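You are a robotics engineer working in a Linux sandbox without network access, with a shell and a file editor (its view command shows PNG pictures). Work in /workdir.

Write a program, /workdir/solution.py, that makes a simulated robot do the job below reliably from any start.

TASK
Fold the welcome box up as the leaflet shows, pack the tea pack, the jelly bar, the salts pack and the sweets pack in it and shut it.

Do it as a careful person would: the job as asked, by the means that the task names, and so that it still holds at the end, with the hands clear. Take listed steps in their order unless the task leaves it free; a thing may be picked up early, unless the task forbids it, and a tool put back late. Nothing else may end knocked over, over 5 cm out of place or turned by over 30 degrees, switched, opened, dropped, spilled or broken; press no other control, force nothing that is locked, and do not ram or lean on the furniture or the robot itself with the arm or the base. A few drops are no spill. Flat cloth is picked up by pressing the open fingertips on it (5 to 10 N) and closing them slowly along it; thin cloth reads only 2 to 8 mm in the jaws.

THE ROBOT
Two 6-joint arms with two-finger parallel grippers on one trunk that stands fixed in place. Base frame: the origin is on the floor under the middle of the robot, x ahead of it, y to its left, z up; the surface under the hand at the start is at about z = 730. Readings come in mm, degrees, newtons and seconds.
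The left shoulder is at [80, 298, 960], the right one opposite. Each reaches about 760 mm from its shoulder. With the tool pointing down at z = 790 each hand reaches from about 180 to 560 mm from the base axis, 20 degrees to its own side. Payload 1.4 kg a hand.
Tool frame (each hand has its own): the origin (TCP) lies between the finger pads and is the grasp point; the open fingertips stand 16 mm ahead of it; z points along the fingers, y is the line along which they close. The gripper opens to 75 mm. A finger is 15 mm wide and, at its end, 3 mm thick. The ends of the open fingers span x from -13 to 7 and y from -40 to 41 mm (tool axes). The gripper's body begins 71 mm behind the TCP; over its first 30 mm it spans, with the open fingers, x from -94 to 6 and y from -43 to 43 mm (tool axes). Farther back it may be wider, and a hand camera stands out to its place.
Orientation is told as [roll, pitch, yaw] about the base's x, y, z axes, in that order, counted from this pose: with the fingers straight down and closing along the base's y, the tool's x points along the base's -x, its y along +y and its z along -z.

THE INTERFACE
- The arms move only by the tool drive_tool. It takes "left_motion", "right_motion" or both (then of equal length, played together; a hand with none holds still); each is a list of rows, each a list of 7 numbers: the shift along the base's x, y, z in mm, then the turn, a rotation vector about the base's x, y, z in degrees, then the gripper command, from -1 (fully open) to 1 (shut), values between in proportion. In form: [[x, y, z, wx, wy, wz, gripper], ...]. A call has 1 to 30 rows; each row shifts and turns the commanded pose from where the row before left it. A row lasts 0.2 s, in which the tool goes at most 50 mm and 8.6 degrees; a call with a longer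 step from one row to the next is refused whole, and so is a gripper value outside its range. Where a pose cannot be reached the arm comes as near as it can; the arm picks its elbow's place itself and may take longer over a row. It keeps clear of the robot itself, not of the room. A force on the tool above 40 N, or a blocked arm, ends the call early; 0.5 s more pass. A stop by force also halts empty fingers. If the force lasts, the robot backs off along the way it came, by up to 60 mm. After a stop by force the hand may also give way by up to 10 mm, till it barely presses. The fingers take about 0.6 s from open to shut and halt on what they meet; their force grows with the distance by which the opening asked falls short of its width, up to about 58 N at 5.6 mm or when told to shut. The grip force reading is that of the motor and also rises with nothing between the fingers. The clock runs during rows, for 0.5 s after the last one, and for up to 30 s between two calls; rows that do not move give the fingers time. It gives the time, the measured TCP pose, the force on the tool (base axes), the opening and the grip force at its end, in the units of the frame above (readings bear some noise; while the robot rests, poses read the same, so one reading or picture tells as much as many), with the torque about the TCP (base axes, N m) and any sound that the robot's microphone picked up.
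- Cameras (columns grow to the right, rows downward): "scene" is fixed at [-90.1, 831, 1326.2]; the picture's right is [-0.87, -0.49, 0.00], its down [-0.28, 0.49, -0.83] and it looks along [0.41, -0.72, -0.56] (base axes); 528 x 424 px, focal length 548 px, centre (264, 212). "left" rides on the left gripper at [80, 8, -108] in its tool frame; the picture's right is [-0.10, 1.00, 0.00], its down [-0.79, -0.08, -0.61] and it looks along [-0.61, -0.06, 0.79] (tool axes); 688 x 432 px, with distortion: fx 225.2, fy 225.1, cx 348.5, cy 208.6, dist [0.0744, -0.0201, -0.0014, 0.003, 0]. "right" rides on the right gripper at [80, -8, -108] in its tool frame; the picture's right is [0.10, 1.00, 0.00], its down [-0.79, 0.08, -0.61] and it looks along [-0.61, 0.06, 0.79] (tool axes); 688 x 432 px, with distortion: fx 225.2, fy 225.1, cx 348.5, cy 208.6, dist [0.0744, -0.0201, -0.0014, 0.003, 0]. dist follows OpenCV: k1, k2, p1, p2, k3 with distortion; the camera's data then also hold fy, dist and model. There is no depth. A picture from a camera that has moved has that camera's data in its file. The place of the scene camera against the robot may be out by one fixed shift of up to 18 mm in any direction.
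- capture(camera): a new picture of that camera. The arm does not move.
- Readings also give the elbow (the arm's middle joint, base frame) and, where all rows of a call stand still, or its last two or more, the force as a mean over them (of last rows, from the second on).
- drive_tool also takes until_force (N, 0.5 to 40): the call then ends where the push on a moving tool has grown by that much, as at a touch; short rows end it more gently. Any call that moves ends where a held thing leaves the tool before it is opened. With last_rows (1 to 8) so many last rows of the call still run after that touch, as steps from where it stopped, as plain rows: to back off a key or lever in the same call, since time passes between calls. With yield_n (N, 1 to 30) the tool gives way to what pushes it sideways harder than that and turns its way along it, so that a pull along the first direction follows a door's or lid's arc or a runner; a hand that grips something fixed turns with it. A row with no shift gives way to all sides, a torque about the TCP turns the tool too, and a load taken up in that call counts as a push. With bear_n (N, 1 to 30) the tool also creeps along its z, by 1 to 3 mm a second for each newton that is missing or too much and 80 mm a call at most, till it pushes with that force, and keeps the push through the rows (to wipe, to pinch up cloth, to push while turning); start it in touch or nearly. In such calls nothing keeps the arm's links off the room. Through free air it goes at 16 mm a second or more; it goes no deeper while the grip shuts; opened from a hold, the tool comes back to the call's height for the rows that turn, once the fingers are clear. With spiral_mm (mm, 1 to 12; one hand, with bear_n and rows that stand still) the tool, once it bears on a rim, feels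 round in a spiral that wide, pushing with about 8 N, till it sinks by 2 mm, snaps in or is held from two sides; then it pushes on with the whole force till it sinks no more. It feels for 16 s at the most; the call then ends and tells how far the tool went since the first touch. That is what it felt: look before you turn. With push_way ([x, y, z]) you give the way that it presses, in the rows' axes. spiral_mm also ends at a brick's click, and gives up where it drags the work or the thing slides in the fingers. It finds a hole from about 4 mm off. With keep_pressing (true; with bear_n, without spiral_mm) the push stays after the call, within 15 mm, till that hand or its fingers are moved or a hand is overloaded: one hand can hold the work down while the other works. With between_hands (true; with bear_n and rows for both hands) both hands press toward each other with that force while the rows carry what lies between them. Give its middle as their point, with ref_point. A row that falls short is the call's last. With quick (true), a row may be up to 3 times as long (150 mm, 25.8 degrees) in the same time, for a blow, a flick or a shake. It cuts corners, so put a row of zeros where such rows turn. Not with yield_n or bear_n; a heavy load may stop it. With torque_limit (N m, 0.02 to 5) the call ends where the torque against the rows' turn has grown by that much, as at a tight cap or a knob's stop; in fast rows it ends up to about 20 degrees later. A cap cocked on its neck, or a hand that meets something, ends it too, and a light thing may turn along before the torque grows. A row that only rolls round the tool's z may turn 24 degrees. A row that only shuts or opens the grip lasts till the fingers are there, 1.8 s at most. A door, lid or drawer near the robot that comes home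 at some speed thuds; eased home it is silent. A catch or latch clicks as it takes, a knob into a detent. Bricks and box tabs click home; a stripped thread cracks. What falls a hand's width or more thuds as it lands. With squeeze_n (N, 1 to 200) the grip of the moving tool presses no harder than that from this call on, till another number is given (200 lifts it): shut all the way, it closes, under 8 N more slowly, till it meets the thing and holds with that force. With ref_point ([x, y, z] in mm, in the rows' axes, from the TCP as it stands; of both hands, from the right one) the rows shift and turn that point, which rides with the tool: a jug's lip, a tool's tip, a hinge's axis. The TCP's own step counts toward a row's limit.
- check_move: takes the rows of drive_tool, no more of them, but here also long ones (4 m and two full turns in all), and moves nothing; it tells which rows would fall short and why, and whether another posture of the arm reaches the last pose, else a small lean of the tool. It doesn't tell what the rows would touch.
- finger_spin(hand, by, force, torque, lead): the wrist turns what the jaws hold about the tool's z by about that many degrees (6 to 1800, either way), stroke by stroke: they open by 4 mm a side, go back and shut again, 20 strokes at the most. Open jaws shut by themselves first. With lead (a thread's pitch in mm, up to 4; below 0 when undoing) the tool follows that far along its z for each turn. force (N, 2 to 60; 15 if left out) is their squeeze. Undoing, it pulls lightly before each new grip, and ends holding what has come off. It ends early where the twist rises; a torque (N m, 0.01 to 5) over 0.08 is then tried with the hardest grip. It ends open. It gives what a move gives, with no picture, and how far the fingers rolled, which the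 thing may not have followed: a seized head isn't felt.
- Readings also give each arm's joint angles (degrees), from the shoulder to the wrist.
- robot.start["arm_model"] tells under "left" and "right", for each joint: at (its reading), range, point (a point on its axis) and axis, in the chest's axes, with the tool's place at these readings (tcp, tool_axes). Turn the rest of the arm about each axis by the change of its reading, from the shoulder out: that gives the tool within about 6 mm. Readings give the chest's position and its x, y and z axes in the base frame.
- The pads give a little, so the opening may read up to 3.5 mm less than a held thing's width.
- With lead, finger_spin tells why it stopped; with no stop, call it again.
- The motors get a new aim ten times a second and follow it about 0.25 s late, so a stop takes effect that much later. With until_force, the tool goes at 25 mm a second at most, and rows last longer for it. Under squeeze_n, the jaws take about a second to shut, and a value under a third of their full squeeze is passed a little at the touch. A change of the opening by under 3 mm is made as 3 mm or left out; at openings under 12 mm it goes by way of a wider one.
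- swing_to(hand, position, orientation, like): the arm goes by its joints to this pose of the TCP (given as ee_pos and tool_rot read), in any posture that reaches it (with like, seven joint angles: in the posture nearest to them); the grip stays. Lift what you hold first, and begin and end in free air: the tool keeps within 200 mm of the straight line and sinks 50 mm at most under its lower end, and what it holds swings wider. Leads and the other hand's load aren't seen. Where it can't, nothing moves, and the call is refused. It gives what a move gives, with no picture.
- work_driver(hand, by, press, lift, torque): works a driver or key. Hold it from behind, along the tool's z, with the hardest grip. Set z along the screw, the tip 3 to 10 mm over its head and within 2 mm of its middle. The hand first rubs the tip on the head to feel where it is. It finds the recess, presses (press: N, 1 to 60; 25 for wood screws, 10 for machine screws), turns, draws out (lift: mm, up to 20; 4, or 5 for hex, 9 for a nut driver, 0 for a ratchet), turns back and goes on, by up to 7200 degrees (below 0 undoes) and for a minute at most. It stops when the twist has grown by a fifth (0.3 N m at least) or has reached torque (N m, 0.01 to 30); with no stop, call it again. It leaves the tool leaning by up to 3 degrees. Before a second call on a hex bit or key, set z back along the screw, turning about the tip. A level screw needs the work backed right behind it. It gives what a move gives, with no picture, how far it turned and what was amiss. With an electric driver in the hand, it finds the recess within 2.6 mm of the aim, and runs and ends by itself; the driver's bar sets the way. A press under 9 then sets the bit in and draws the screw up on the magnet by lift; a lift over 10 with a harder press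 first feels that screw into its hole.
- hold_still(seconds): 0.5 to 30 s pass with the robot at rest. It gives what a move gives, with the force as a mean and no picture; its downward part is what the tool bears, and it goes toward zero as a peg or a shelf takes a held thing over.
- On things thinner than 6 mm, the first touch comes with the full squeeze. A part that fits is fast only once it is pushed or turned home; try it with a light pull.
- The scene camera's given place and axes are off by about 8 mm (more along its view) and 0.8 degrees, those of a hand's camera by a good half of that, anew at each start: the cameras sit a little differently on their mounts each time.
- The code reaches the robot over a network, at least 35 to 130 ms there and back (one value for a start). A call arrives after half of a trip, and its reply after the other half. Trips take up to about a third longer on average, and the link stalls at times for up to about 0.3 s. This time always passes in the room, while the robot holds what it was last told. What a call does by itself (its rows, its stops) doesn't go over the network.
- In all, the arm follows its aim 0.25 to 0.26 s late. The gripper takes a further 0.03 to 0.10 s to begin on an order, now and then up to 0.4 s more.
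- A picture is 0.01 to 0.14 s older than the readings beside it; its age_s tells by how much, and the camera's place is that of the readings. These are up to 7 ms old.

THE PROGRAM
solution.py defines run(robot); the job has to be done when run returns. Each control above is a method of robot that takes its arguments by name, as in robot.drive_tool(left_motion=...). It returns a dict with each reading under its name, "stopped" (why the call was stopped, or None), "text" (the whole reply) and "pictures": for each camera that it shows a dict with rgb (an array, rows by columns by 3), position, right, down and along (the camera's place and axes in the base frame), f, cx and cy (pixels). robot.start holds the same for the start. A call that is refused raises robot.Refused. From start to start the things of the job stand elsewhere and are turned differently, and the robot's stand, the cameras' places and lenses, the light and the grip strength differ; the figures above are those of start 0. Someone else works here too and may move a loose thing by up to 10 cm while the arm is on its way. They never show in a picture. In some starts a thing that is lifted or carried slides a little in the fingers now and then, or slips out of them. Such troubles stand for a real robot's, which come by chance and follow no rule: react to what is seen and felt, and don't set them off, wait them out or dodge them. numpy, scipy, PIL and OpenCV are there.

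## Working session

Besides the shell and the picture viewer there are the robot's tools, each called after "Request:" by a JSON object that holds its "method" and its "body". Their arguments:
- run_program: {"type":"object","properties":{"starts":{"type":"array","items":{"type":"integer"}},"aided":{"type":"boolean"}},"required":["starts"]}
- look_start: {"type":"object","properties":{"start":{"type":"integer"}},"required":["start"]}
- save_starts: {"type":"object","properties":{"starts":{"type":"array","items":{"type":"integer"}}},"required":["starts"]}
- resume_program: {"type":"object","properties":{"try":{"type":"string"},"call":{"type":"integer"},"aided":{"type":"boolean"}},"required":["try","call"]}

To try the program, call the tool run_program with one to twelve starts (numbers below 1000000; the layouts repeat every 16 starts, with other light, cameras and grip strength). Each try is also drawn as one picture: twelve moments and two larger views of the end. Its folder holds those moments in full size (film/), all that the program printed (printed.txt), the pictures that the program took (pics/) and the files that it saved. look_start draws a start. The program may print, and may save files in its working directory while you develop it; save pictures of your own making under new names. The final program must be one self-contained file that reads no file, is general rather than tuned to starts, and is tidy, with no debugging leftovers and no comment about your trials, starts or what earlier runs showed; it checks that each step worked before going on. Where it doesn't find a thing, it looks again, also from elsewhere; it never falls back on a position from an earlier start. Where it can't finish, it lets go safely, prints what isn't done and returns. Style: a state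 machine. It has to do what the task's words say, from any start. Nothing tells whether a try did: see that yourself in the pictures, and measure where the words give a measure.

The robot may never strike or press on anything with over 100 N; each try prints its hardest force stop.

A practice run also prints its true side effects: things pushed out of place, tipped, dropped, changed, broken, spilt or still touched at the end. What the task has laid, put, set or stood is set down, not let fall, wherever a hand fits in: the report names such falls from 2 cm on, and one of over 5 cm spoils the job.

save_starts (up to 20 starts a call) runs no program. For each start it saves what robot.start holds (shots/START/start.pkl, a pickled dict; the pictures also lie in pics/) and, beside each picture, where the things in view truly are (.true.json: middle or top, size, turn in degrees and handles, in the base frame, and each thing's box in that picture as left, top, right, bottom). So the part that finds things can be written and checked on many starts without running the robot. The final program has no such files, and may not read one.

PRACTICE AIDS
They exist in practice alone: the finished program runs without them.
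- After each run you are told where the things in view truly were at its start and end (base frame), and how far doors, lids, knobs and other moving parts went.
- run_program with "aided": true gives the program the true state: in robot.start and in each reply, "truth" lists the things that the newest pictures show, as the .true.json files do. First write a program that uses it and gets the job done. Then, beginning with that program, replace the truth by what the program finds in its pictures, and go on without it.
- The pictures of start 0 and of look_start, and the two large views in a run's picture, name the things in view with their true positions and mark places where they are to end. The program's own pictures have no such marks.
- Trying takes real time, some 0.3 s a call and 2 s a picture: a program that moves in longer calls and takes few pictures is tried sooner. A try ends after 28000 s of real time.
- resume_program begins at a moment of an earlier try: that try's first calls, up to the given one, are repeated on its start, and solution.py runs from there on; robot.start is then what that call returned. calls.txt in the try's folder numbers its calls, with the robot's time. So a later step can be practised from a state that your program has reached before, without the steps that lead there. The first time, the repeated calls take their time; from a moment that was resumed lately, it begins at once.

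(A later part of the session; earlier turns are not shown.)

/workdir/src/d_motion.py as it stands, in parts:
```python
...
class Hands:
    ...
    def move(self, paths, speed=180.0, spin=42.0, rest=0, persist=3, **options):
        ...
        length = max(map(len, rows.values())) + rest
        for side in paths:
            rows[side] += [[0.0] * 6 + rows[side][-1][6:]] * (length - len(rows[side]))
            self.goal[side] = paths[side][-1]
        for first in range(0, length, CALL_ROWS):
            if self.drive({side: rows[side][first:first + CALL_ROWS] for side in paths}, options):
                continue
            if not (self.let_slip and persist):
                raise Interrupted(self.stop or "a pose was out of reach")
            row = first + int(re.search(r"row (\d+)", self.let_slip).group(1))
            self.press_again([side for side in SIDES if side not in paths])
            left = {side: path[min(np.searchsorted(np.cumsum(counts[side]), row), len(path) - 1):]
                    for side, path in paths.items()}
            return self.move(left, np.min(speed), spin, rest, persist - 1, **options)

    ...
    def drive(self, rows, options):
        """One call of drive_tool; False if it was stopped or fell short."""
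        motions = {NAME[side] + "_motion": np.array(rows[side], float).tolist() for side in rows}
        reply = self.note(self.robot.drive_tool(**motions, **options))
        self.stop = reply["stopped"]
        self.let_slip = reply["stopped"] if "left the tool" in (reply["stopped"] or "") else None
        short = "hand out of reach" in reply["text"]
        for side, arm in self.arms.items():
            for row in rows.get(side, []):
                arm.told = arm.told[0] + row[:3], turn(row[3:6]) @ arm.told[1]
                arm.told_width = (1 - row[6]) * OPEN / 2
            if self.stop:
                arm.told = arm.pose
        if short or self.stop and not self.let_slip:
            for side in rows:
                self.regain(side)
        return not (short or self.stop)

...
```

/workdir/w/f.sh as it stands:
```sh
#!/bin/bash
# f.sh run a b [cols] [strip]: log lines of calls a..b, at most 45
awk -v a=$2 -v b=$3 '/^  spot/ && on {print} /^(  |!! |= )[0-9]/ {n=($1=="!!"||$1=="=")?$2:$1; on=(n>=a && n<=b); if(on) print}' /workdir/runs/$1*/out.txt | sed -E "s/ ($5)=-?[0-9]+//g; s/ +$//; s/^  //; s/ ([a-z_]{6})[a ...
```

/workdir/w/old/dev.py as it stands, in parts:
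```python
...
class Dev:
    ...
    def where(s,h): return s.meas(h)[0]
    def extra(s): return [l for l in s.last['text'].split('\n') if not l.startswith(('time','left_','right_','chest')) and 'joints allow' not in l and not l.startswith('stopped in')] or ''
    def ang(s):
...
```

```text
truly, parts that move: welcome box left wall top turns from 90 (shut) to 0 (open) degrees: 0 at the start, -0.8 to 5.7 on the way, -0.3 at the end; welcome box left inner wall turns from 90 (shut) to 0 (open) degrees: 0 at the start, 0 to 5.3 on the way, 0.4 at the end; welcome box left outer wall turns from 90 (shut) to 0 (open) degrees: -0 at the start, -1.2 to 78.3 on the way, 23.8 at the end; welcome box left front ear turns from 90 (shut) to 0 (open) degrees: -0 at the start, -3.8 to 141.9 on the way, 75.5 at the end; welcome box left back ear turns from 90 (shut) to 0 (open) degrees: 0 at the start, -4.4 to 133.8 on the way, 74.9 at the end; welcome box front wall turns from 90 (shut) to 0 (open) degrees: 0 at the start, 0 to 141 on the way, 85.3 at the end; welcome box right front ear turns from 90 (shut) to 0 (open) degrees: -0 at the start, -1.3 to 147.7 on the way, 89.5 at the end; welcome box right outer wall turns from 90 (shut) to 0 (open) degrees: 0 at the start, 0 to 90.5 on the way, 89.5 at the end

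start 5: the program ran to its end; ended at 726 s after 445 calls; force stops 0; side effects: none; picture: runs/090_start5/film.png
truly, at the start (base frame, mm): welcome box middle [357.0, 130.0, 731.0], turned -112.0 degrees; tea pack middle [432.0, 424.0, 738.0], turned 29.0 degrees; welcome box inside top [361.0, 128.0, 732.0], turned -112.0 degrees; jelly bar middle [218.0, 331.0, 738.0], turned -163.0 degrees; salts pack middle [207.0, -199.0, 738.0], turned 61.0 degrees; sweets pack middle [580.0, -103.0, 738.0], turned 108.0 degrees; welcome box right inner wall middle [288.0, -40.0, 731.0], turned to 0.0 degrees (shut 90.0, open 0.0); welcome box right wall top middle [300.0, -12.0, 731.0], turned to 0.0 degrees (shut 90.0, open 0.0); welcome box right outer wall middle [311.0, 17.0, 731.0], turned to -0.0 degrees (shut 90.0, open 0.0); welcome box right front ear middle [237.0, 54.0, 731.0], turned to -0.0 degrees (shut 90.0, open 0.0); welcome box right back ear middle [391.0, -8.0, 731.0], turned to 0.0 degrees (shut 90.0, open 0.0); welcome box left front ear middle [324.0, 268.0, 731.0], turned to -0.0 degrees (shut 90.0, open 0.0); welcome box left outer wall middle [403.0, 243.0, 731.0], turned to -0.0 degrees (shut 90.0, open 0.0); welcome box left wall top middle [415.0, 272.0, 731.0], turned to 0.0 degrees (shut 90.0, open 0.0); welcome box left inner wall middle [426.0, 300.0, 731.0], turned to 0.0 degrees (shut 90.0, open 0.0); welcome box front wall middle [279.0, 162.0, 731.0], turned to 0.0 degrees (shut 90.0, open 0.0)
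truly, at the end (base frame, mm): welcome box middle [393.0, 114.0, 731.0], turned -108.0 degrees; tea pack middle [432.0, 424.0, 738.0], turned 29.0 degrees; welcome box inside top [396.0, 113.0, 732.0], turned -108.0 degrees; jelly bar middle [218.0, 331.0, 738.0], turned -163.0 degrees; salts pack middle [368.0, -322.0, 738.0], turned 0.0 degrees; sweets pack middle [488.0, -322.0, 738.0], turned 91.0 degrees; welcome box right inner wall middle [348.0, -28.0, 801.0], turned to 1.4 degrees (shut 90.0, open 0.0); welcome box left inner wall middle [443.0, 274.0, 781.0], turned to 0.6 degrees (shut 90.0, open 0.0); welcome box right wall top middle [353.0, -11.0, 777.0], turned to 1.4 degrees (shut 90.0, open 0.0); welcome box left wall top middle [436.0, 250.0, 764.0], turned to 0.4 degrees (shut 90.0, open 0.0); welcome box right lid wing middle [449.0, -14.0, 839.0], turned to -18.5 degrees (shut 90.0, open 0.0); welcome box left lid wing middle [507.0, 189.0, 841.0], turned to -0.8 degrees (shut 90.0, open 0.0); welcome box right outer wall middle [359.0, 7.0, 753.0], turned to 50.6 degrees (shut 90.0, open 0.0); welcome box right front ear middle [329.0, 35.0, 762.0], turned to 82.8 degrees (shut 90.0, open 0.0); welcome box left outer wall middle [428.0, 225.0, 747.0], turned to 33.6 degrees (shut 90.0, open 0.0); welcome box left front ear middle [386.0, 214.0, 762.0], turned to 83.6 degrees (shut 90.0, open 0.0)
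truly, parts that move: welcome box right inner wall turns from 90 (shut) to 0 (open) degrees: 0 at the start, -0.1 to 10.8 on the way, 1.4 at the end; welcome box right wall top turns from 90 (shut) to 0 (open) degrees: 0 at the start, -0.2 to 13.3 on the way, 1.4 at the end; welcome box right outer wall turns from 90 (shut) to 0 (open) degrees: -0 at the start, -1 to 90.8 on the way, 50.6 at the end; welcome box right front ear turns from 90 (shut) to 0 (open) degrees: -0 at the start, -5.1 to 148.4 on the way, 82.8 at the end; welcome box right back ear turns from 90 (shut) to 0 (open) degrees: 0 at the start, -4.3 to 145 on the way, 80.6 at the end; welcome box left front ear turns from 90 (shut) to 0 (open) degrees: -0 at the start, -4 to 150.5 on the way, 83.6 at the end; welcome box left outer wall turns from 90 (shut) to 0 (open) degrees: -0 at the start, -0.2 to 85 on the way, 33.6 at the end; welcome box left wall top turns from 90 (shut) to 0 (open) degrees: 0 at the start, -0.2 to 7.2 on the way, 0.4 at the end

start 6: the program ran to its end; ended at 398 s after 262 calls; force stops 0; side effects: none; picture: runs/090_start6/film.png
truly, at the start (base frame, mm): welcome box middle [378.0, 159.0, 731.0], turned -92.0 degrees; tea pack middle [400.0, 441.0, 738.0], turned -56.0 degrees; welcome box inside top [382.0, 159.0, 732.0], turned -92.0 degrees; jelly bar middle [593.0, 319.0, 738.0], turned -72.0 degrees; salts pack middle [278.0, -123.0, 738.0], turned 2.0 degrees; sweets pack middle [462.0, -115.0, 738.0], turned -167.0 degrees; welcome box left front ear middle [299.0, 278.0, 731.0], turned to -0.0 degrees (shut 90.0, open 0.0); welcome box right front ear middle [291.0, 47.0, 731.0], turned to -0.0 degrees (shut 90.0, open 0.0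); welcome box right inner wall middle [371.0, -24.0, 731.0], turned to 0.0 degrees (shut 90.0, open 0.0); welcome box right wall top middle [372.0, 7.0, 731.0], turned to 0.0 degrees (shut 90.0, open 0.0); welcome box left outer wall middle [382.0, 281.0, 731.0], turned to -0.0 degrees (shut 90.0, open 0.0); welcome box right outer wall middle [373.0, 37.0, 731.0], turned to 0.0 degrees (shut 90.0, open 0.0); welcome box left wall top middle [383.0, 312.0, 731.0], turned to 0.0 degrees (shut 90.0, open 0.0); welcome box front wall middle [294.0, 162.0, 731.0], turned to 0.0 degrees (shut 90.0, open 0.0); welcome box left inner wall middle [384.0, 342.0, 731.0], turned to 0.0 degrees (shut 90.0, open 0.0); welcome box left back ear middle [465.0, 272.0, 731.0], turned to 0.0 degrees (shut 90.0, open 0.0)
truly, at the end (base frame, mm): welcome box middle [351.0, -10.0, 731.0], turned -89.0 degrees; tea pack middle [400.0, 441.0, 738.0], turned -56.0 degrees; welcome box inside top [355.0, -10.0, 732.0], turned -89.0 degrees; jelly bar middle [489.0, 486.0, 738.0], turned -1.0 degrees; salts pack middle [358.0, -332.0, 738.0], turned -90.0 degrees; sweets pack middle [460.0, -333.0, 738.0], turned 179.0 degrees; welcome box left inner wall middle [348.0, 173.0, 731.0], turned to 0.1 degrees (shut 90.0, open 0.0); welcome box right inner wall middle [355.0, -193.0, 731.0], turned to 0.1 degrees (shut 90.0, open 0.0); welcome box left wall top middle [348.0, 142.0, 731.0], turned to -0.1 degrees (shut 90.0, open 0.0); welcome box right wall top middle [354.0, -163.0, 731.0], turned to -0.1 degrees (shut 90.0, open 0.0); welcome box left outer wall middle [349.0, 112.0, 731.0], turned to 0.1 degrees (shut 90.0, open 0.0); welcome box right outer wall middle [354.0, -132.0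, 731.0], turned to 0.0 degrees (shut 90.0, open 0.0); welcome box left front ear middle [266.0, 103.0, 731.0], turned to 0.0 degrees (shut 90.0, open 0.0); welcome box right front ear middle [271.0, -128.0, 731.0], turned to 0.1 degrees (shut 90.0, open 0.0); welcome box left back ear middle [432.0, 107.0, 731.0], turned to 0.1 degrees (shut 90.0, open 0.0); welcome box right back ear middle [437.0, -124.0, 731.0], turned to 0.9 degrees (shut 90.0, open 0.0)
truly, parts that move: welcome box left front ear turns from 90 (shut) to 0 (open) degrees: -0 at the start, -0 to -0 on the way, 0 at the end; welcome box right front ear turns from 90 (shut) to 0 (open) degrees: -0 at the start, -0 to 0.1 on the way, 0.1 at the end; welcome box right inner wall turns from 90 (shut) to 0 (open) degrees: 0 at the start, 0 to 0.1 on the way, 0.1 at the end; welcome box right wall top turns from 90 (shut) to 0 (open) degrees: 0 at the start, -0.1 to 0 on the way, -0.1 at the end; welcome box left outer wall turns from 90 (shut) to 0 (open) degrees: -0 at the start, -0.1 to 0.2 on the way, 0.1 at the end; welcome box right outer wall turns from 90 (shut) to 0 (open) degrees: 0 at the start, 0 to 0.1 on the way, 0 at the end; welcome box left wall top turns from 90 (shut) to 0 (open) degrees: 0 at the start, -0.2 to 0.8 on the way, -0.1 at the end; welcome box front wall turns from 90 (shut) to 0 (open) degrees: 0 at the start, 0 to 0.2 on the way, 0.2 at the end

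start 7: the program ran to its end; ended at 806 s after 543 calls; force stops 0; side effects: none; picture: runs/090_start7/film.png
truly, at the start (base frame, mm): welcome box middle [502.0, 32.0, 731.0], turned 141.0 degrees; tea pack middle [462.0, 402.0, 738.0], turned 25.0 degrees; welcome box inside top [500.0, 29.0, 732.0], turned 141.0 degrees; jelly bar middle [400.0, 323.0, 738.0], turned -5.0 degrees; salts pack middle [472.0, -335.0, 738.0], turned 140.0 degrees; sweets pack middle [268.0, -239.0, 738.0], turned 69.0 degrees; welcome box right inner wall middle [359.0, 146.0, 731.0], turned to 0.0 degrees (shut 90.0, open 0.0); welcome box right lid wing middle [314.0, -34.0, 731.0], turned to 0.0 degrees (shut 90.0, open 0.0); welcome box right wall top middle [383.0, 127.0, 731.0], turned to 0.0 degrees (shut 90.0, open 0.0); welcome box tuck flap middle [348.0, -162.0, 731.0], turned to -0.0 degrees (shut 90.0, open 0.0); welcome box lid middle [398.0, -99.0, 731.0], turned to -0.0 degrees (shut 90.0, open 0.0); welcome box right outer wall middle [407.0, 108.0, 731.0], turned to -0.0 degrees (shut 90.0, open 0.0); welcome box right front ear middle [464.0, 169.0, 731.0], turned to -0.0 degrees (shut 90.0, open 0.0); welcome box right back ear middle [360.0, 39.0, 731.0], turned to 0.0 degrees (shut 90.0, open 0.0); welcome box back wall middle [450.0, -34.0, 731.0], turned to -0.0 degrees (shut 90.0, open 0.0); welcome box left lid wing middle [480.0, -167.0, 731.0], turned to 0.0 degrees (shut 90.0, open 0.0)
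truly, at the end (base frame, mm): welcome box left outer wall middle [351.0, 64.0, 760.0], turned to 89.5 degrees (shut 90.0, open 0.0); welcome box right outer wall middle [362.0, -122.0, 760.0], turned to 89.5 degrees (shut 90.0, open 0.0); welcome box left wall top middle [351.0, 62.0, 788.0], turned to 88.1 degrees (shut 90.0, open 0.0); welcome box right wall top middle [362.0, -120.0, 788.0], turned to 88.0 degrees (shut 90.0, open 0.0); welcome box left inner wall middle [352.0, 60.0, 760.0], turned to 91.6 degrees (shut 90.0, open 0.0); welcome box right inner wall middle [362.0, -117.0, 760.0], turned to 91.3 degrees (shut 90.0, open 0.0); welcome box front wall middle [300.0, -32.0, 759.0], turned to 89.2 degrees (shut 90.0, open 0.0); welcome box lid middle [357.0, -29.0, 786.0], turned to 91.1 degrees (shut 90.0, open 0.0)
truly, parts that move: welcome box right inner wall turns from 90 (shut) to 0 (open) degrees: 0 at the start, -0.1 to 114.5 on the way, 91.3 at the end; welcome box right lid wing turns from 90 (shut) to 0 (open) degrees: 0 at the start, -35.8 to 168 on the way, 95.4 at the end; welcome box right wall top turns from 90 (shut) to 0 (open) degrees: 0 at the start, -0.8 to 90.4 on the way, 88 at the end; welcome box tuck flap turns from 90 (shut) to 0 (open) degrees: -0 at the start, -0 to 124.8 on the way, 88.5 at the end; welcome box lid turns from 90 (shut) to 0 (open) degrees: -0 at the start, -5.1 to 91.1 on the way, 91.1 at the end; welcome box right outer wall turns from 90 (shut) to 0 (open) degrees: -0 at the start, -1.5 to 90.5 on the way, 89.5 at the end; welcome box right front ear turns from 90 (shut) to 0 (open) degrees: -0 at the start, -5 to 143.6 on the way, 89.5 at the end; welcome box right back ear turns from 90 (shut) to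 0 (open) degrees: 0 at the start, -3.5 to 145.4 on the way, 89.5 at the end

start 8: the program ran to its end; ended at 481 s after 297 calls; force stops 4, the hardest at 62 N; side effects: none; picture: runs/090_start8/film.png
truly, at the start (base frame, mm): welcome box middle [455.0, 49.0, 731.0], turned -90.0 degrees; tea pack middle [584.0, 331.0, 738.0], turned -26.0 degrees; welcome box inside top [459.0, 49.0, 732.0], turned -90.0 degrees; jelly bar middle [452.0, 388.0, 738.0], turned 179.0 degrees; salts pack middle [392.0, -210.0, 738.0], turned -132.0 degrees; sweets pack middle [604.0, -169.0, 738.0], turned -18.0 degrees; welcome box right front ear middle [372.0, -66.0, 731.0], turned to -0.0 degrees (shut 90.0, open 0.0); welcome box front wall middle [371.0, 50.0, 731.0], turned to 0.0 degrees (shut 90.0, open 0.0); welcome box right outer wall middle [455.0, -73.0, 731.0], turned to 0.0 degrees (shut 90.0, open 0.0); welcome box right wall top middle [455.0, -103.0, 731.0], turned to 0.0 degrees (shut 90.0, open 0.0); welcome box left front ear middle [372.0, 165.0, 731.0], turned to -0.0 degrees (shut 90.0, open 0.0); welcome box right inner wall middle [455.0, -134.0, 731.0], turned to 0.0 degrees (shut 90.0, open 0.0); welcome box left wall top middle [455.0, 202.0, 731.0], turned to 0.0 degrees (shut 90.0, open 0.0); welcome box left outer wall middle [455.0, 171.0, 731.0], turned to -0.0 degrees (shut 90.0, open 0.0); welcome box left inner wall middle [455.0, 232.0, 731.0], turned to 0.0 degrees (shut 90.0, open 0.0); welcome box right back ear middle [538.0, -66.0, 731.0], turned to 0.0 degrees (shut 90.0, open 0.0)
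truly, at the end (base frame, mm): welcome box middle [373.0, -4.0, 731.0], turned -94.0 degrees; tea pack middle [584.0, 331.0, 738.0], turned -26.0 degrees; welcome box inside top [377.0, -4.0, 732.0], turned -94.0 degrees; jelly bar middle [452.0, 388.0, 738.0], turned 179.0 degrees; salts pack middle [391.0, -323.0, 738.0], turned -178.0 degrees; sweets pack middle [604.0, -169.0, 738.0], turned -18.0 degrees; welcome box right inner wall middle [361.0, -186.0, 732.0], turned to 1.1 degrees (shut 90.0, open 0.0); welcome box left inner wall middle [385.0, 179.0, 731.0], turned to 0.0 degrees (shut 90.0, open 0.0); welcome box right wall top middle [363.0, -156.0, 731.0], turned to 1.1 degrees (shut 90.0, open 0.0); welcome box left wall top middle [383.0, 149.0, 731.0], turned to -0.0 degrees (shut 90.0, open 0.0); welcome box right front ear middle [284.0, -94.0, 755.0], turned to 77.8 degrees (shut 90.0, open 0.0); welcome box right outer wall middle [365.0, -125.0, 731.0], turned to 0.2 degrees (shut 90.0, open 0.0); welcome box left outer wall middle [381.0, 118.0, 731.0], turned to 0.0 degrees (shut 90.0, open 0.0); welcome box left front ear middle [298.0, 117.0, 731.0], turned to 1.1 degrees (shut 90.0, open 0.0); welcome box left lid wing middle [498.0, 94.0, 826.0], turned to -14.6 degrees (shut 90.0, open 0.0); welcome box left back ear middle [428.0, 88.0, 766.0], turned to 79.4 degrees (shut 90.0, open 0.0)
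truly, parts that move: welcome box right front ear turns from 90 (shut) to 0 (open) degrees: -0 at the start, -0.1 to 140.6 on the way, 77.8 at the end; welcome box front wall turns from 90 (shut) to 0 (open) degrees: 0 at the start, -0.5 to 1.1 on the way, 0 at the end; welcome box right outer wall turns from 90 (shut) to 0 (open) degrees: 0 at the start, -0.1 to 0.7 on the way, 0.2 at the end; welcome box right wall top turns from 90 (shut) to 0 (open) degrees: 0 at the start, -0.2 to 1.2 on the way, 1.1 at the end; welcome box left front ear turns from 90 (shut) to 0 (open) degrees: -0 at the start, -0 to 1.8 on the way, 1.1 at the end; welcome box right inner wall turns from 90 (shut) to 0 (open) degrees: 0 at the start, 0 to 1.2 on the way, 1.1 at the end; welcome box left wall top turns from 90 (shut) to 0 (open) degrees: 0 at the start, -0.2 to 0 on the way, -0 at the end; welcome box left outer wall turns from 90 (shut) to 0 (open) degrees: -0 at the start, -0.1 to 2 on the way, 0 at the end

start 11: the program ran to its end; ended at 740 s after 510 calls; force stops 0; side effects: none; picture: runs/090_start11/film.png
truly, at the start (base frame, mm): welcome box middle [307.0, 12.0, 731.0], turned -52.0 degrees; tea pack middle [408.0, 315.0, 738.0], turned 85.0 degrees; welcome box inside top [310.0, 15.0, 732.0], turned -52.0 degrees; jelly bar middle [214.0, 287.0, 738.0], turned 91.0 degrees; salts pack middle [598.0, -240.0, 738.0], turned -79.0 degrees; sweets pack middle [209.0, -246.0, 738.0], turned -14.0 degrees; welcome box right front ear middle [314.0, -130.0, 731.0], turned to -0.0 degrees (shut 90.0, open 0.0); welcome box right outer wall middle [383.0, -84.0, 731.0], turned to -0.0 degrees (shut 90.0, open 0.0); welcome box right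 wall top middle [402.0, -108.0, 731.0], turned to 0.0 degrees (shut 90.0, open 0.0); welcome box front wall middle [241.0, -40.0, 731.0], turned to 0.0 degrees (shut 90.0, open 0.0); welcome box right inner wall middle [421.0, -132.0, 731.0], turned to 0.0 degrees (shut 90.0, open 0.0); welcome box right back ear middle [444.0, -27.0, 731.0], turned to 0.0 degrees (shut 90.0, open 0.0); welcome box back wall middle [374.0, 65.0, 731.0], turned to -0.0 degrees (shut 90.0, open 0.0); welcome box left back ear middle [301.0, 154.0, 731.0], turned to 0.0 degrees (shut 90.0, open 0.0); welcome box left front ear middle [171.0, 51.0, 731.0], turned to -0.0 degrees (shut 90.0, open 0.0); welcome box left outer wall middle [232.0, 108.0, 731.0], turned to -0.0 degrees (shut 90.0, open 0.0)
truly, at the end (base frame, mm): welcome box middle [379.0, 0.0, 731.0], turned -98.0 degrees; tea pack middle [381.0, 44.0, 740.0], turned -7.0 degrees; welcome box inside top [383.0, 0.0, 732.0], turned -98.0 degrees; jelly bar middle [376.0, 48.0, 757.0], turned -9.0 degrees; salts pack middle [353.0, -200.0, 738.0], turned -97.0 degrees; sweets pack middle [352.0, -336.0, 738.0], turned -2.0 degrees; welcome box right lid wing middle [426.0, -113.0, 845.0], turned to -9.7 degrees (shut 90.0, open 0.0); welcome box left lid wing middle [450.0, 98.0, 845.0], turned to 0.1 degrees (shut 90.0, open 0.0); welcome box right wall top middle [367.0, -90.0, 788.0], turned to 86.4 degrees (shut 90.0, open 0.0); welcome box left wall top middle [391.0, 91.0, 788.0], turned to 89.4 degrees (shut 90.0, open 0.0); welcome box right outer wall middle [367.0, -92.0, 760.0], turned to 89.5 degrees (shut 90.0, open 0.0); welcome box right inner wall middle [367.0, -87.0, 760.0], turned to 92.9 degrees (shut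 90.0, open 0.0); welcome box left outer wall middle [392.0, 93.0, 760.0], turned to 89.6 degrees (shut 90.0, open 0.0); welcome box left inner wall middle [391.0, 88.0, 760.0], turned to 90.9 degrees (shut 90.0, open 0.0); welcome box right back ear middle [398.0, -94.0, 758.0], turned to 89.5 degrees (shut 90.0, open 0.0); welcome box left back ear middle [423.0, 86.0, 758.0], turned to 89.5 degrees (shut 90.0, open 0.0)
truly, parts that move: welcome box right front ear turns from 90 (shut) to 0 (open) degrees: -0 at the start, -1.9 to 149.4 on the way, 89.5 at the end; welcome box right outer wall turns from 90 (shut) to 0 (open) degrees: -0 at the start, -2.2 to 90.5 on the way, 89.5 at the end; welcome box right wall top turns from 90 (shut) to 0 (open) degrees: 0 at the start, -0.5 to 90.5 on the way, 86.4 at the end; welcome box front wall turns from 90 (shut) to 0 (open) degrees: 0 at the start, -0.6 to 141.5 on the way, 89.2 at the end; welcome box right inner wall turns from 90 (shut) to 0 (open) degrees: 0 at the start, -0.5 to 108.5 on the way, 92.9 at the end; welcome box right back ear turns from 90 (shut) to 0 (open) degrees: 0 at the start, -4.5 to 142.6 on the way, 89.5 at the end; welcome box back wall turns from 90 (shut) to 0 (open) degrees: -0 at the start, -0 to 142.6 on the way, 89.1 at the end; welcome box left back ear turns from 90 (shut) to 0 (open) degrees: 0 at the start, -3.3 to 136.7 on the way, 89.5 at the end

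start 12: the program ran to its end; ended at 942 s after 612 calls; force stops 0; side effects: none; picture: runs/090_start12/film.png
truly, at the start (base frame, mm): welcome box middle [392.0, 101.0, 731.0], turned -127.0 degrees; tea pack middle [502.0, 504.0, 738.0], turned 171.0 degrees; welcome box inside top [395.0, 99.0, 732.0], turned -127.0 degrees; jelly bar middle [500.0, 404.0, 738.0], turned -170.0 degrees; salts pack middle [632.0, -216.0, 738.0], turned 1.0 degrees; sweets pack middle [429.0, -171.0, 738.0], turned 3.0 degrees; welcome box left front ear middle [394.0, 243.0, 731.0], turned to -0.0 degrees (shut 90.0, open 0.0); welcome box front wall middle [324.0, 152.0, 731.0], turned to 0.0 degrees (shut 90.0, open 0.0); welcome box left outer wall middle [465.0, 199.0, 731.0], turned to -0.0 degrees (shut 90.0, open 0.0); welcome box left wall top middle [483.0, 224.0, 731.0], turned to 0.0 degrees (shut 90.0, open 0.0); welcome box left inner wall middle [501.0, 248.0, 731.0], turned to 0.0 degrees (shut 90.0, open 0.0); welcome box right front ear middle [256.0, 58.0, 731.0], turned to -0.0 degrees (shut 90.0, open 0.0); welcome box left back ear middle [527.0, 144.0, 731.0], turned to 0.0 degrees (shut 90.0, open 0.0); welcome box back wall middle [459.0, 51.0, 731.0], turned to -0.0 degrees (shut 90.0, open 0.0); welcome box right outer wall middle [318.0, 4.0, 731.0], turned to -0.0 degrees (shut 90.0, open 0.0); welcome box right wall top middle [300.0, -21.0, 731.0], turned to 0.0 degrees (shut 90.0, open 0.0)
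truly, at the end (base frame, mm): welcome box right outer wall middle [349.0, -97.0, 760.0], turned to 89.5 degrees (shut 90.0, open 0.0); welcome box right wall top middle [350.0, -95.0, 788.0], turned to 86.4 degrees (shut 90.0, open 0.0); welcome box left outer wall middle [378.0, 88.0, 760.0], turned to 89.5 degrees (shut 90.0, open 0.0); welcome box right inner wall middle [350.0, -92.0, 760.0], turned to 92.9 degrees (shut 90.0, open 0.0); welcome box left wall top middle [378.0, 85.0, 788.0], turned to 88.4 degrees (shut 90.0, open 0.0); welcome box left inner wall middle [378.0, 83.0, 760.0], turned to 91.3 degrees (shut 90.0, open 0.0); welcome box front wall middle [308.0, 4.0, 759.0], turned to 89.2 degrees (shut 90.0, open 0.0); welcome box lid middle [364.0, -5.0, 786.0], turned to 90.9 degrees (shut 90.0, open 0.0)
truly, parts that move: welcome box left front ear turns from 90 (shut) to 0 (open) degrees: -0 at the start, -3.5 to 142.6 on the way, 89.5 at the end; welcome box front wall turns from 90 (shut) to 0 (open) degrees: 0 at the start, 0 to 140.9 on the way, 89.2 at the end; welcome box left outer wall turns from 90 (shut) to 0 (open) degrees: -0 at the start, -0.1 to 90.5 on the way, 89.5 at the end; welcome box left wall top turns from 90 (shut) to 0 (open) degrees: 0 at the start, -0.2 to 101.1 on the way, 88.4 at the end; welcome box left inner wall turns from 90 (shut) to 0 (open) degrees: 0 at the start, 0 to 106.7 on the way, 91.3 at the end; welcome box right front ear turns from 90 (shut) to 0 (open) degrees: -0 at the start, -2.3 to 143.6 on the way, 89.5 at the end; welcome box left back ear turns from 90 (shut) to 0 (open) degrees: 0 at the start, -3.3 to 138.3 on the way, 89.5 at the end; welcome box back wall turns from 90 (shut) to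 0 (open) degrees: -0 at the start, -0 to 142.1 on the way, 91.2 at the end

start 13: the program ran to its end; ended at 569 s after 324 calls; force stops 0; side effects: none; picture: runs/090_start13/film.png
truly, at the start (base frame, mm): welcome box middle [361.0, -5.0, 731.0], turned -91.0 degrees; tea pack middle [442.0, 287.0, 738.0], turned -10.0 degrees; welcome box inside top [365.0, -6.0, 732.0], turned -91.0 degrees; jelly bar middle [342.0, 247.0, 738.0], turned -78.0 degrees; salts pack middle [350.0, -344.0, 738.0], turned 119.0 degrees; sweets pack middle [513.0, -325.0, 738.0], turned 50.0 degrees; welcome box right wall top middle [358.0, -158.0, 731.0], turned to 0.0 degrees (shut 90.0, open 0.0); welcome box right outer wall middle [359.0, -127.0, 731.0], turned to -0.0 degrees (shut 90.0, open 0.0); welcome box right inner wall middle [358.0, -189.0, 731.0], turned to 0.0 degrees (shut 90.0, open 0.0); welcome box right back ear middle [442.0, -122.0, 731.0], turned to 0.0 degrees (shut 90.0, open 0.0); welcome box right front ear middle [276.0, -120.0, 731.0], turned to -0.0 degrees (shut 90.0, open 0.0); welcome box left front ear middle [280.0, 111.0, 731.0], turned to -0.0 degrees (shut 90.0, open 0.0); welcome box left outer wall middle [363.0, 116.0, 731.0], turned to -0.0 degrees (shut 90.0, open 0.0); welcome box left wall top middle [363.0, 147.0, 731.0], turned to 0.0 degrees (shut 90.0, open 0.0); welcome box left inner wall middle [364.0, 178.0, 731.0], turned to 0.0 degrees (shut 90.0, open 0.0); welcome box back wall middle [445.0, -7.0, 731.0], turned to -0.0 degrees (shut 90.0, open 0.0)
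truly, at the end (base frame, mm): welcome box middle [371.0, 21.0, 731.0], turned -108.0 degrees; tea pack middle [391.0, 349.0, 738.0], turned -1.0 degrees; welcome box inside top [375.0, 20.0, 732.0], turned -108.0 degrees; jelly bar middle [493.0, 404.0, 738.0], turned -1.0 degrees; salts pack middle [350.0, -344.0, 738.0], turned 119.0 degrees; sweets pack middle [513.0, -325.0, 738.0], turned 50.0 degrees; welcome box right inner wall middle [323.0, -129.0, 793.0], turned to 0.9 degrees (shut 90.0, open 0.0); welcome box left inner wall middle [422.0, 178.0, 785.0], turned to 0.7 degrees (shut 90.0, open 0.0); welcome box right wall top middle [329.0, -109.0, 772.0], turned to 0.8 degrees (shut 90.0, open 0.0); welcome box left wall top middle [415.0, 155.0, 766.0], turned to 0.5 degrees (shut 90.0, open 0.0); welcome box left lid wing middle [494.0, 93.0, 838.0], turned to -0.6 degrees (shut 90.0, open 0.0); welcome box right lid wing middle [435.0, -110.0, 835.0], turned to -19.3 degrees (shut 90.0, open 0.0); welcome box right front ear middle [297.0, -61.0, 764.0], turned to 66.0 degrees (shut 90.0, open 0.0); welcome box right outer wall middle [336.0, -87.0, 751.0], turned to 43.3 degrees (shut 90.0, open 0.0); welcome box left front ear middle [359.0, 125.0, 765.0], turned to 81.3 degrees (shut 90.0, open 0.0); welcome box left outer wall middle [407.0, 132.0, 748.0], turned to 36.6 degrees (shut 90.0, open 0.0)
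truly, parts that move: welcome box right wall top turns from 90 (shut) to 0 (open) degrees: 0 at the start, -0.8 to 8.9 on the way, 0.8 at the end; welcome box right outer wall turns from 90 (shut) to 0 (open) degrees: -0 at the start, -3 to 90.5 on the way, 43.3 at the end; welcome box right inner wall turns from 90 (shut) to 0 (open) degrees: 0 at the start, -0.7 to 8.1 on the way, 0.9 at the end; welcome box right back ear turns from 90 (shut) to 0 (open) degrees: 0 at the start, -3.9 to 143.8 on the way, 79.5 at the end; welcome box right front ear turns from 90 (shut) to 0 (open) degrees: -0 at the start, -4 to 144.9 on the way, 66 at the end; welcome box left front ear turns from 90 (shut) to 0 (open) degrees: -0 at the start, -4 to 146.6 on the way, 81.3 at the end; welcome box left outer wall turns from 90 (shut) to 0 (open) degrees: -0 at the start, -0 to 86.9 on the way, 36.6 at the end; welcome box left wall top turns from 90 (shut) to 0 (open) degrees: 0 at the start, -0.2 to 6.4 on the way, 0.5 at the end

start 14: the program ran to its end; ended at 1109 s after 714 calls; force stops 1, the hardest at 40 N; side effects: none; picture: runs/090_start14/film.png
truly, at the start (base frame, mm): welcome box middle [319.0, 37.0, 731.0], turned -73.0 degrees; tea pack middle [449.0, 267.0, 738.0], turned -142.0 degrees; welcome box inside top [323.0, 38.0, 732.0], turned -73.0 degrees; jelly bar middle [510.0, 150.0, 740.0], turned 49.0 degrees; salts pack middle [436.0, -255.0, 738.0], turned -5.0 degrees; sweets pack middle [268.0, -297.0, 738.0], turned -119.0 degrees; welcome box right inner wall middle [374.0, -138.0, 731.0], turned to -0.0 degrees (shut 90.0, open 0.0); welcome box right wall top middle [365.0, -109.0, 731.0], turned to -0.0 degrees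 (shut 90.0, open 0.0); welcome box right outer wall middle [356.0, -80.0, 731.0], turned to -0.0 degrees (shut 90.0, open 0.0); welcome box right front ear middle [275.0, -98.0, 731.0], turned to -0.0 degrees (shut 90.0, open 0.0); welcome box right back ear middle [433.0, -49.0, 731.0], turned to 0.0 degrees (shut 90.0, open 0.0); welcome box right lid wing middle [513.0, -14.0, 731.0], turned to 0.0 degrees (shut 90.0, open 0.0); welcome box front wall middle [239.0, 12.0, 731.0], turned to 0.0 degrees (shut 90.0, open 0.0); welcome box back wall middle [400.0, 62.0, 731.0], turned to -0.0 degrees (shut 90.0, open 0.0); welcome box lid middle [480.0, 87.0, 731.0], turned to -0.0 degrees (shut 90.0, open 0.0); welcome box left inner wall middle [265.0, 212.0, 731.0], turned to -0.0 degrees (shut 90.0, open 0.0)
truly, at the end (base frame, mm): welcome box middle [377.0, -8.0, 731.0], turned -96.0 degrees; tea pack middle [459.0, 334.0, 738.0], turned -179.0 degrees; welcome box inside top [381.0, -8.0, 732.0], turned -96.0 degrees; jelly bar middle [356.0, 333.0, 738.0], turned -1.0 degrees; salts pack middle [446.0, -328.0, 738.0], turned 2.0 degrees; sweets pack middle [364.0, -385.0, 738.0], turned -179.0 degrees; welcome box left inner wall middle [397.0, 173.0, 748.0], turned to -0.0 degrees (shut 90.0, open 0.0); welcome box left wall top middle [393.0, 143.0, 742.0], turned to 0.0 degrees (shut 90.0, open 0.0); welcome box left lid wing middle [471.0, 88.0, 842.0], turned to -17.2 degrees (shut 90.0, open 0.0); welcome box right wall top middle [363.0, -133.0, 781.0], turned to 7.0 degrees (shut 90.0, open 0.0); welcome box right inner wall middle [365.0, -113.0, 801.0], turned to 75.1 degrees (shut 90.0, open 0.0); welcome box right lid wing middle [442.0, -122.0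, 843.0], turned to -0.9 degrees (shut 90.0, open 0.0); welcome box left front ear middle [351.0, 94.0, 761.0], turned to 72.0 degrees (shut 90.0, open 0.0); welcome box left outer wall middle [390.0, 113.0, 736.0], turned to 10.9 degrees (shut 90.0, open 0.0); welcome box left back ear middle [424.0, 84.0, 762.0], turned to 77.6 degrees (shut 90.0, open 0.0); welcome box right outer wall middle [365.0, -116.0, 755.0], turned to 56.5 degrees (shut 90.0, open 0.0)
truly, parts that move: welcome box right inner wall turns from 90 (shut) to 0 (open) degrees: -0 at the start, -0 to 128.4 on the way, 75.1 at the end; welcome box right wall top turns from 90 (shut) to 0 (open) degrees: -0 at the start, -12.6 to 63.1 on the way, 7 at the end; welcome box right outer wall turns from 90 (shut) to 0 (open) degrees: -0 at the start, -0.2 to 116.3 on the way, 56.5 at the end; welcome box right front ear turns from 90 (shut) to 0 (open) degrees: -0 at the start, -2.2 to 145.5 on the way, 84.6 at the end; welcome box right back ear turns from 90 (shut) to 0 (open) degrees: 0 at the start, -1.1 to 172 on the way, 93.4 at the end; welcome box right lid wing turns from 90 (shut) to 0 (open) degrees: 0 at the start, -1.4 to 0.1 on the way, -0.9 at the end; welcome box front wall turns from 90 (shut) to 0 (open) degrees: 0 at the start, 0 to 140.8 on the way, 81.9 at the end; welcome box back wall turns from 90 (shut) to 0 (open) degrees: -0 at the start, -0 to 142.3 on the way, 81.3 at the end

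start 15: the program ran to its end; ended at 320 s after 243 calls; force stops 0; side effects: none; picture: runs/090_start15/film.png
truly, at the start (base frame, mm): welcome box middle [327.0, 84.0, 731.0], turned -125.0 degrees; tea pack middle [600.0, 433.0, 738.0], turned 2.0 degrees; welcome box inside top [331.0, 81.0, 732.0], turned -125.0 degrees; jelly bar middle [504.0, 325.0, 738.0], turned -139.0 degrees; salts pack middle [520.0, -114.0, 740.0], turned 156.0 degrees; sweets pack middle [305.0, -142.0, 738.0], turned -80.0 degrees; welcome box right back ear middle [330.0, -59.0, 731.0], turned to 0.0 degrees (shut 90.0, open 0.0); welcome box right outer wall middle [258.0, -17.0, 731.0], turned to 0.0 degrees (shut 90.0, open 0.0); welcome box right wall top middle [240.0, -42.0, 731.0], turned to -0.0 degrees (shut 90.0, open 0.0); welcome box right lid wing middle [406.0, -100.0, 731.0], turned to 0.0 degrees (shut 90.0, open 0.0); welcome box right inner wall middle [223.0, -67.0, 731.0], turned to -0.0 degrees (shut 90.0, open 0.0); welcome box back wall middle [397.0, 35.0, 731.0], turned to -0.0 degrees (shut 90.0, open 0.0); welcome box lid middle [465.0, -12.0, 731.0], turned to 0.0 degrees (shut 90.0, open 0.0); welcome box right front ear middle [194.0, 36.0, 731.0], turned to 0.0 degrees (shut 90.0, open 0.0); welcome box front wall middle [258.0, 131.0, 731.0], turned to 0.0 degrees (shut 90.0, open 0.0); welcome box tuck flap middle [531.0, -58.0, 731.0], turned to -0.0 degrees (shut 90.0, open 0.0)
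truly, at the end (base frame, mm): welcome box middle [340.0, -1.0, 731.0], turned -87.0 degrees; tea pack middle [600.0, 433.0, 738.0], turned 2.0 degrees; welcome box inside top [344.0, -1.0, 732.0], turned -87.0 degrees; jelly bar middle [504.0, 325.0, 738.0], turned -139.0 degrees; salts pack middle [464.0, -337.0, 738.0], turned 179.0 degrees; sweets pack middle [349.0, -334.0, 738.0], turned 178.0 degrees; welcome box left inner wall middle [329.0, 181.0, 731.0], turned to 0.1 degrees (shut 90.0, open 0.0); welcome box right inner wall middle [351.0, -184.0, 731.0], turned to 0.1 degrees (shut 90.0, open 0.0); welcome box left wall top middle [331.0, 151.0, 731.0], turned to -0.0 degrees (shut 90.0, open 0.0); welcome box right wall top middle [349.0, -154.0, 731.0], turned to -0.1 degrees (shut 90.0, open 0.0); welcome box left outer wall middle [333.0, 120.0, 731.0], turned to 0.1 degrees (shut 90.0, open 0.0); welcome box right outer wall middle [347.0, -123.0, 731.0], turned to 0.1 degrees (shut 90.0, open 0.0); welcome box right front ear middle [264.0, -122.0, 731.0], turned to 0.2 degrees (shut 90.0, open 0.0); welcome box left front ear middle [251.0, 109.0, 731.0], turned to 0.1 degrees (shut 90.0, open 0.0); welcome box left back ear middle [416.0, 119.0, 731.0], turned to 0.1 degrees (shut 90.0, open 0.0); welcome box right back ear middle [430.0, -112.0, 731.0], turned to 0.0 degrees (shut 90.0, open 0.0)
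truly, parts that move: welcome box right back ear turns from 90 (shut) to 0 (open) degrees: 0 at the start, 0 to 2 on the way, 0 at the end; welcome box right outer wall turns from 90 (shut) to 0 (open) degrees: 0 at the start, -0.1 to 0.1 on the way, 0.1 at the end; welcome box right wall top turns from 90 (shut) to 0 (open) degrees: -0 at the start, -0.7 to -0 on the way, -0.1 at the end; welcome box right lid wing turns from 90 (shut) to 0 (open) degrees: 0 at the start, 0 to 0.1 on the way, 0.1 at the end; welcome box right inner wall turns from 90 (shut) to 0 (open) degrees: -0 at the start, -0 to 0.7 on the way, 0.1 at the end; welcome box back wall turns from 90 (shut) to 0 (open) degrees: -0 at the start, -0 to -0 on the way, -0 at the end; welcome box lid turns from 90 (shut) to 0 (open) degrees: 0 at the start, 0 to 0 on the way, 0 at the end; welcome box right front ear turns from 90 (shut) to 0 (open) degrees: 0 at the start, 0 to 0.2 on the way, 0.2 at the end
```

```bash
cd /workdir; cat > w/z.sh <<'E'
#!/bin/bash
# z.sh run [starts]: compact trouble summary
for f in $(ls -v /workdir/runs/$1*/out.txt); do s=$(basename $(dirname $f)); s=${s#*start}; [ -n "$2" ] && [[ " $2 " != *" $s "* ]] && continue
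python3 - $f $s <<'P'
import re,sys
out=[];ev=[];last=None
for l in open(sys.argv[1]):
    if l.startswith('#'):
        _,st,span=l.split()[:3]; a,b=span.split('-'); st=st[:4]
        if ev or st!=last: out.append(f"{st}@{a}"+(f"[{'; '.join(ev)}]" if ev else ''))
        elif out: out[-1]+='+'
        last=None if ev else st; ev=[]
    elif l.startswith('!!'):
        w=l.split(); ev.append(f"{w[1]} {w[2]} "+('slip' if 'left the' in l else 'FORCE' if 'force' in l else 'body' if 'body' in l else re.sub(r'.*row \d+: ','',l.strip())[:34]))
    elif l.startswith('While') and 'stopped in' not in l and 'out of reach' not in l: ev.append(l.split(': ')[1].strip()[4:24])
    elif l.startswith(('Gave','EXC')): out.append(l.strip()[:60])
    elif 'LOST' in l: ev.append('LOST'+l.split()[1])
print(sys.argv[2]+':',' '.join(out))
P
done
E
bash w/z.sh 090
```

```text
0: SURV@0 CLEA@6++ ALIG@39++ BACK@81[87 hold_down:31 !! 87 hold_down:31 stopped in row ] BACK@95[120 hold_down:31 !! 120 hold_down:31 stopped in row] BACK@128 FRON@176[207 lift_by_ear:63 slip] FRON@222 EARS@238+ SIDE@298+++ LOCK@382 LOCK@427[467 roll_side:140 slip; 493 stand_front:56 FORCE] LOCK@501[518 roll_side:140 slip; 521 roll_side:140 slip] LOCK@568[583 slide:89 body] Gave up: locking the side walls didn't work. Not done: locki
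2: SURV@0 CLEA@6+ ALIG@28++ BACK@74[80 hold_down:31 !! 80 hold_down:31 stopped in row ] BACK@88[116 hold_down:31 !! 116 hold_down:31 stopped in row] BACK@124 FRON@154+ EARS@230+ SIDE@274+ LOCK@316[389 release_front:85 the arm would meet the other arm; ] LOCK@397 LOCK@428[444 slide:90 the arm would meet the other arm; ] LOCK@452 Gave up: locking the side walls didn't work. Not done: locki
4: SURV@0 CLEA@6+ ALIG@28++ BACK@82[88 hold_down:31 !! 88 hold_down:31 stopped in row ] BACK@96[102 hold_down:31 !! 102 hold_down:31 stopped in row] BACK@110 FRON@140[189 pry_up:31 body; 195 withdraw:133 body; 199 withdraw:133 body] FRON@203[216 lift_by_ear:63 slip] FRON@231 EARS@247+ SIDE@310+ LOCK@353[403 stroke_down:166 body] LOCK@411++ Gave up: locking the side walls didn't work. Not done: locki
5: SURV@0 CLEA@6++ ALIG@34++ BACK@76 FRON@106[135 lift_by_ear:63 slip] FRON@150 EARS@166+ SIDE@210 SIDE@232[247 slide:89 body] SIDE@255+ LOCK@297 LOCK@345[361 slide:90 the arm would meet the other arm; ] LOCK@369[385 slide:90 the arm would meet the other arm; ] LOCK@393 Gave up: locking the side walls didn't work. Not done: locki
6: SURV@0 CLEA@6++ ALIG@39++ BACK@81[finger doesn't catch] BACK@112[finger doesn't catch] BACK@165[finger doesn't catch] BACK@196[finger doesn't catch] BACK@227[finger doesn't catch] Gave up: folding up the back wall didn't work. Not done: fol
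7: SURV@0 CLEA@6 ALIG@17+++++ BACK@133 FRON@163+ EARS@221+ SIDE@265+ LOCK@307[343 roll_side:140 slip] LOCK@362 PACK@405+++++++ WING@473+++ LID@522+
8: SURV@0 CLEA@9 ALIG@20++ BACK@66[72 hold_down:31 !! 72 hold_down:31 stopped in row ] BACK@80[finger doesn't catch] BACK@133 EARS@181 EARS@203[217 fold_ear:124 FORCE] EARS@225[234 fold_ear:124 FORCE] EARS@242 EARS@259[268 fold_ear:124 FORCE] EARS@276[285 fold_ear:124 FORCE] Gave up: folding in the ears didn't work. Not done: folding 
11: SURV@0 CLEA@6[ck isn't where it wa] SURV@13 CLEA@22++ ALIG@48+ BACK@76 FRON@106[135 lift_by_ear:63 slip] FRON@150 EARS@166+ SIDE@211+ LOCK@253+ PACK@349+ PACK@366[ck isn't where it wa] PACK@381[ck isn't where it wa] PACK@400[ck isn't where it wa] PACK@419[ck isn't where it wa] PACK@438[ck isn't where it wa] PACK@458++ PACK@492[carton isn't where i]
12: SURV@0 CLEA@6 ALIG@17+++ BACK@79[finger doesn't catch] BACK@110 FRON@165+ EARS@223+ SIDE@267+ LOCK@309++ PACK@485+++++++ WING@553++ LID@591+
13: SURV@0 CLEA@6+ ALIG@28 BACK@38 FRON@68+ EARS@126+ SIDE@170+ LOCK@212 LOCK@261[275 slide:86 the arm would meet the other arm; ] LOCK@283[295 slide:79 the arm would meet the other arm; ] LOCK@303[312 slide:75 the arm would meet the other arm; ] Gave up: locking the side walls didn't work. Not done: locki
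14: SURV@0 CLEA@9+++ ALIG@53+ BACK@83[finger doesn't catch] BACK@114[120 hold_down:31 !! 120 hold_down:31 stopped in row] BACK@128 FRON@177[208 pry_up:31 body; 214 withdraw:133 body; 218 withdraw:133 body] FRON@222[235 pry_up:31 body; 241 withdraw:133 body; 245 withdraw:133 body] FRON@249[280 lift_by_ear:63 slip] FRON@295 EARS@311+ SIDE@373[388 push_side_up:20 FORCE] SIDE@396+ LOCK@438+++ Gave up: locking the side walls didn't work. Not done: locki
15: SURV@0 CLEA@9+ ALIG@37++ BACK@81[87 hold_down:31 !! 87 hold_down:31 stopped in row ] BACK@95[120 hold_down:31 !! 120 hold_down:31 stopped in row] BACK@128[151 hold_down:31 !! 151 hold_down:31 stopped in row] BACK@159[184 hold_down:31 !! 184 hold_down:31 stopped in row] BACK@192[finger doesn't catch] Gave up: folding up the back wall didn't work. Not done: fol
```

```bash
cd /workdir; grep -hE '^(!!|While).*(hold_down|stopped in row)' runs/090_start{0,2,15}/out.txt | head -4 | cut -c1-260; E=1 bash w/f.sh 090_start15 82 87 140;  for s in 6 8 12 14 15; do echo "== $s"; grep -E 'pry_up:(2[4-9])' runs/090_start$s/out.txt | sed -E 's/ (BW|RLW|LLW)=-?[0-9]+//; s/ w60\..//; s/pry_up//; s/^ +//' | cut -c1-60 | head -9 | paste - - - ; done
```

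```text
!! 87 hold_down:31 stopped in row 12 (left hand): the arm was blocked (hand on something  (0 0 0) (1 1 0) 
While folding up the back wall: stopped in row 12 (left hand): the arm was blocked (hand on something outside); the commanded pose is now the measured one
!! 120 hold_down:31 stopped in row 11 (left hand): the arm was blocked (hand on something  (0 0 0) (0 0 0) 
While folding up the back wall: stopped in row 11 (left hand): the arm was blocked (hand on something outside); the commanded pose is now the measured one
82 hold_d:28 l(-30 34 114) e(0 -1 4) F(0 0 0) B(336 -1 0)0
83 hold_d:29 look l d (3 4 -2) err (-2 8 3)
84 hold_d:30 l(-29 35 23) e(1 0 3) F(-1 1 0) B(336 -1 0)0
87 hold_d:31 l(-25 29 3) e(5 -5 1) F(0 1 0) B(338 -2 0)0
!! 87 hold_d:31 stopped in row 10 (left hand): the arm was blocked (hand on something  (0 1 0) (0 0 -1)

== 6
89 :24 r(85 133 -4) e(2 6 -4) F(2 -4 1) B(367 7 0)6  	90 :27 r(85 133 -4) e(2 6 -4) F(1 -4 0) B(367 7 0)6  	91 :28 r(89 112 15) e(4 29 5) F(1 0 0) B(367 8 0)6  
95 :24 r(84 134 -4) e(1 6 -4) F(1 -4 0) B(367 8 0)6  	96 :27 r(84 134 -1) e(1 6 -1) F(0 -4 0) B(367 8 0)6 RBE=3 	97 :28 r(87 112 13) e(2 29 3) F(1 0 0) B(367 9 0)7  
101 :24 r(83 134 -4) e(1 5 -4) F(0 -4 0) B(367 9 0)7  	102 :27 r(84 134 -2) e(1 6 -2) F(-1 -4 0) B(367 9 0)7  	103 :28 r(89 114 14) e(3 28 4) F(1 1 -1) B(367 10 0)7  
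== 8
110 :24 r(85 136 -2) e(3 4 -2) F(0 -3 -1) B(345 1 0)4  	111 :27 r(86 135 0) e(4 5 0) F(2 -4 1) B(345 2 0)5  	112 :28 r(90 113 17) e(6 28 7) F(1 2 0) w59.9 B(345 2 0)5  
116 :24 r(84 135 -1) e(2 5 -1) F(1 -5 1) B(346 3 0)5  	117 :27 r(85 134 -1) e(2 5 -1) F(1 -3 0) B(346 3 0)5  	118 :28 r(88 114 15) e(4 27 5) F(1 1 0) w59.9 B(346 3 0)5  
122 :24 r(85 134 -1) e(2 6 -1) F(0 -5 1) B(346 3 0)5  	123 :27 r(85 134 1) e(3 5 1) F(1 -3 0) B(346 4 0)6  	124 :28 r(89 112 16) e(4 29 6) F(1 1 0) w59.9 B(346 4 0)6  
== 12
87 :24 r(86 132 -2) e(4 8 -2) F(0 -3 2) B(360 3 0)1  	88 :27 r(86 132 0) e(4 8 0) F(0 -4 1) B(360 3 0)1  	89 :28 r(89 109 17) e(6 31 7) F(2 1 0) B(360 4 0)2  
93 :24 r(84 133 -2) e(2 6 -2) F(1 -4 0) B(360 5 0)2  	94 :27 r(84 133 1) e(2 6 1) F(0 -3 0) B(360 5 0)2 RBE=3 	95 :28 r(91 112 19) e(8 29 9) F(0 1 0) B(360 5 0)2  
99 :24 r(83 135 -2) e(1 5 -2) F(1 -4 0) B(360 6 0)3  	100 :27 r(83 134 -1) e(1 6 -1) F(0 -4 0) B(360 6 0)3  	101 :28 r(90 111 18) e(6 30 8) F(1 1 0) B(360 6 0)3  
== 14
91 :24 r(85 135 -3) e(2 5 -3) F(1 -4 1) B(314 10 0)11  	92 :27 r(85 134 -2) e(3 6 -2) F(1 -4 0) B(314 10 0)11  	93 :28 r(88 117 14) e(2 24 4) F(1 0 -1) B(314 10 0)11  
97 :24 r(85 135 -3) e(2 5 -3) F(2 -4 1) B(314 11 0)11  	98 :27 r(85 134 0) e(2 6 0) F(1 -4 0) B(314 11 0)12  	99 :28 r(90 114 15) e(3 28 5) F(0 0 0) B(314 12 0)12  
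103 :24 r(85 135 -2) e(2 5 -2) F(1 -4 1) B(314 12 0)12  	104 :27 r(85 136 -2) e(2 4 -2) F(2 -4 1) B(314 12 0)12  	105 :28 r(89 111 14) e(1 31 4) F(1 0 -1) B(314 12 0)12  
== 15
216 :24 r(83 131 -4) e(1 8 -4) F(2 -4 1) B(340 -4 0)2  	217 :27 r(84 132 -3) e(1 8 -3) F(2 -2 0) B(340 -4 0)2  	218 :28 r(90 109 16) e(6 31 6) F(2 0 -1) B(340 -4 0)2  
222 :24 r(84 135 -4) e(1 5 -4) F(2 -4 0) B(340 -3 0)3  	223 :27 r(84 135 -2) e(2 5 -2) F(0 -5 0) B(340 -3 0)3  	224 :28 r(91 111 17) e(8 30 7) F(2 1 0) B(340 -2 0)3  
228 :24 r(84 135 -4) e(2 5 -4) F(0 -4 0) B(340 -1 0)3  	229 :27 r(84 134 -3) e(2 6 -3) F(3 -5 -1) B(340 -1 0)3  	230 :28 r(90 112 16) e(6 29 6) F(1 0 -1) B(340 -1 0)3  
```

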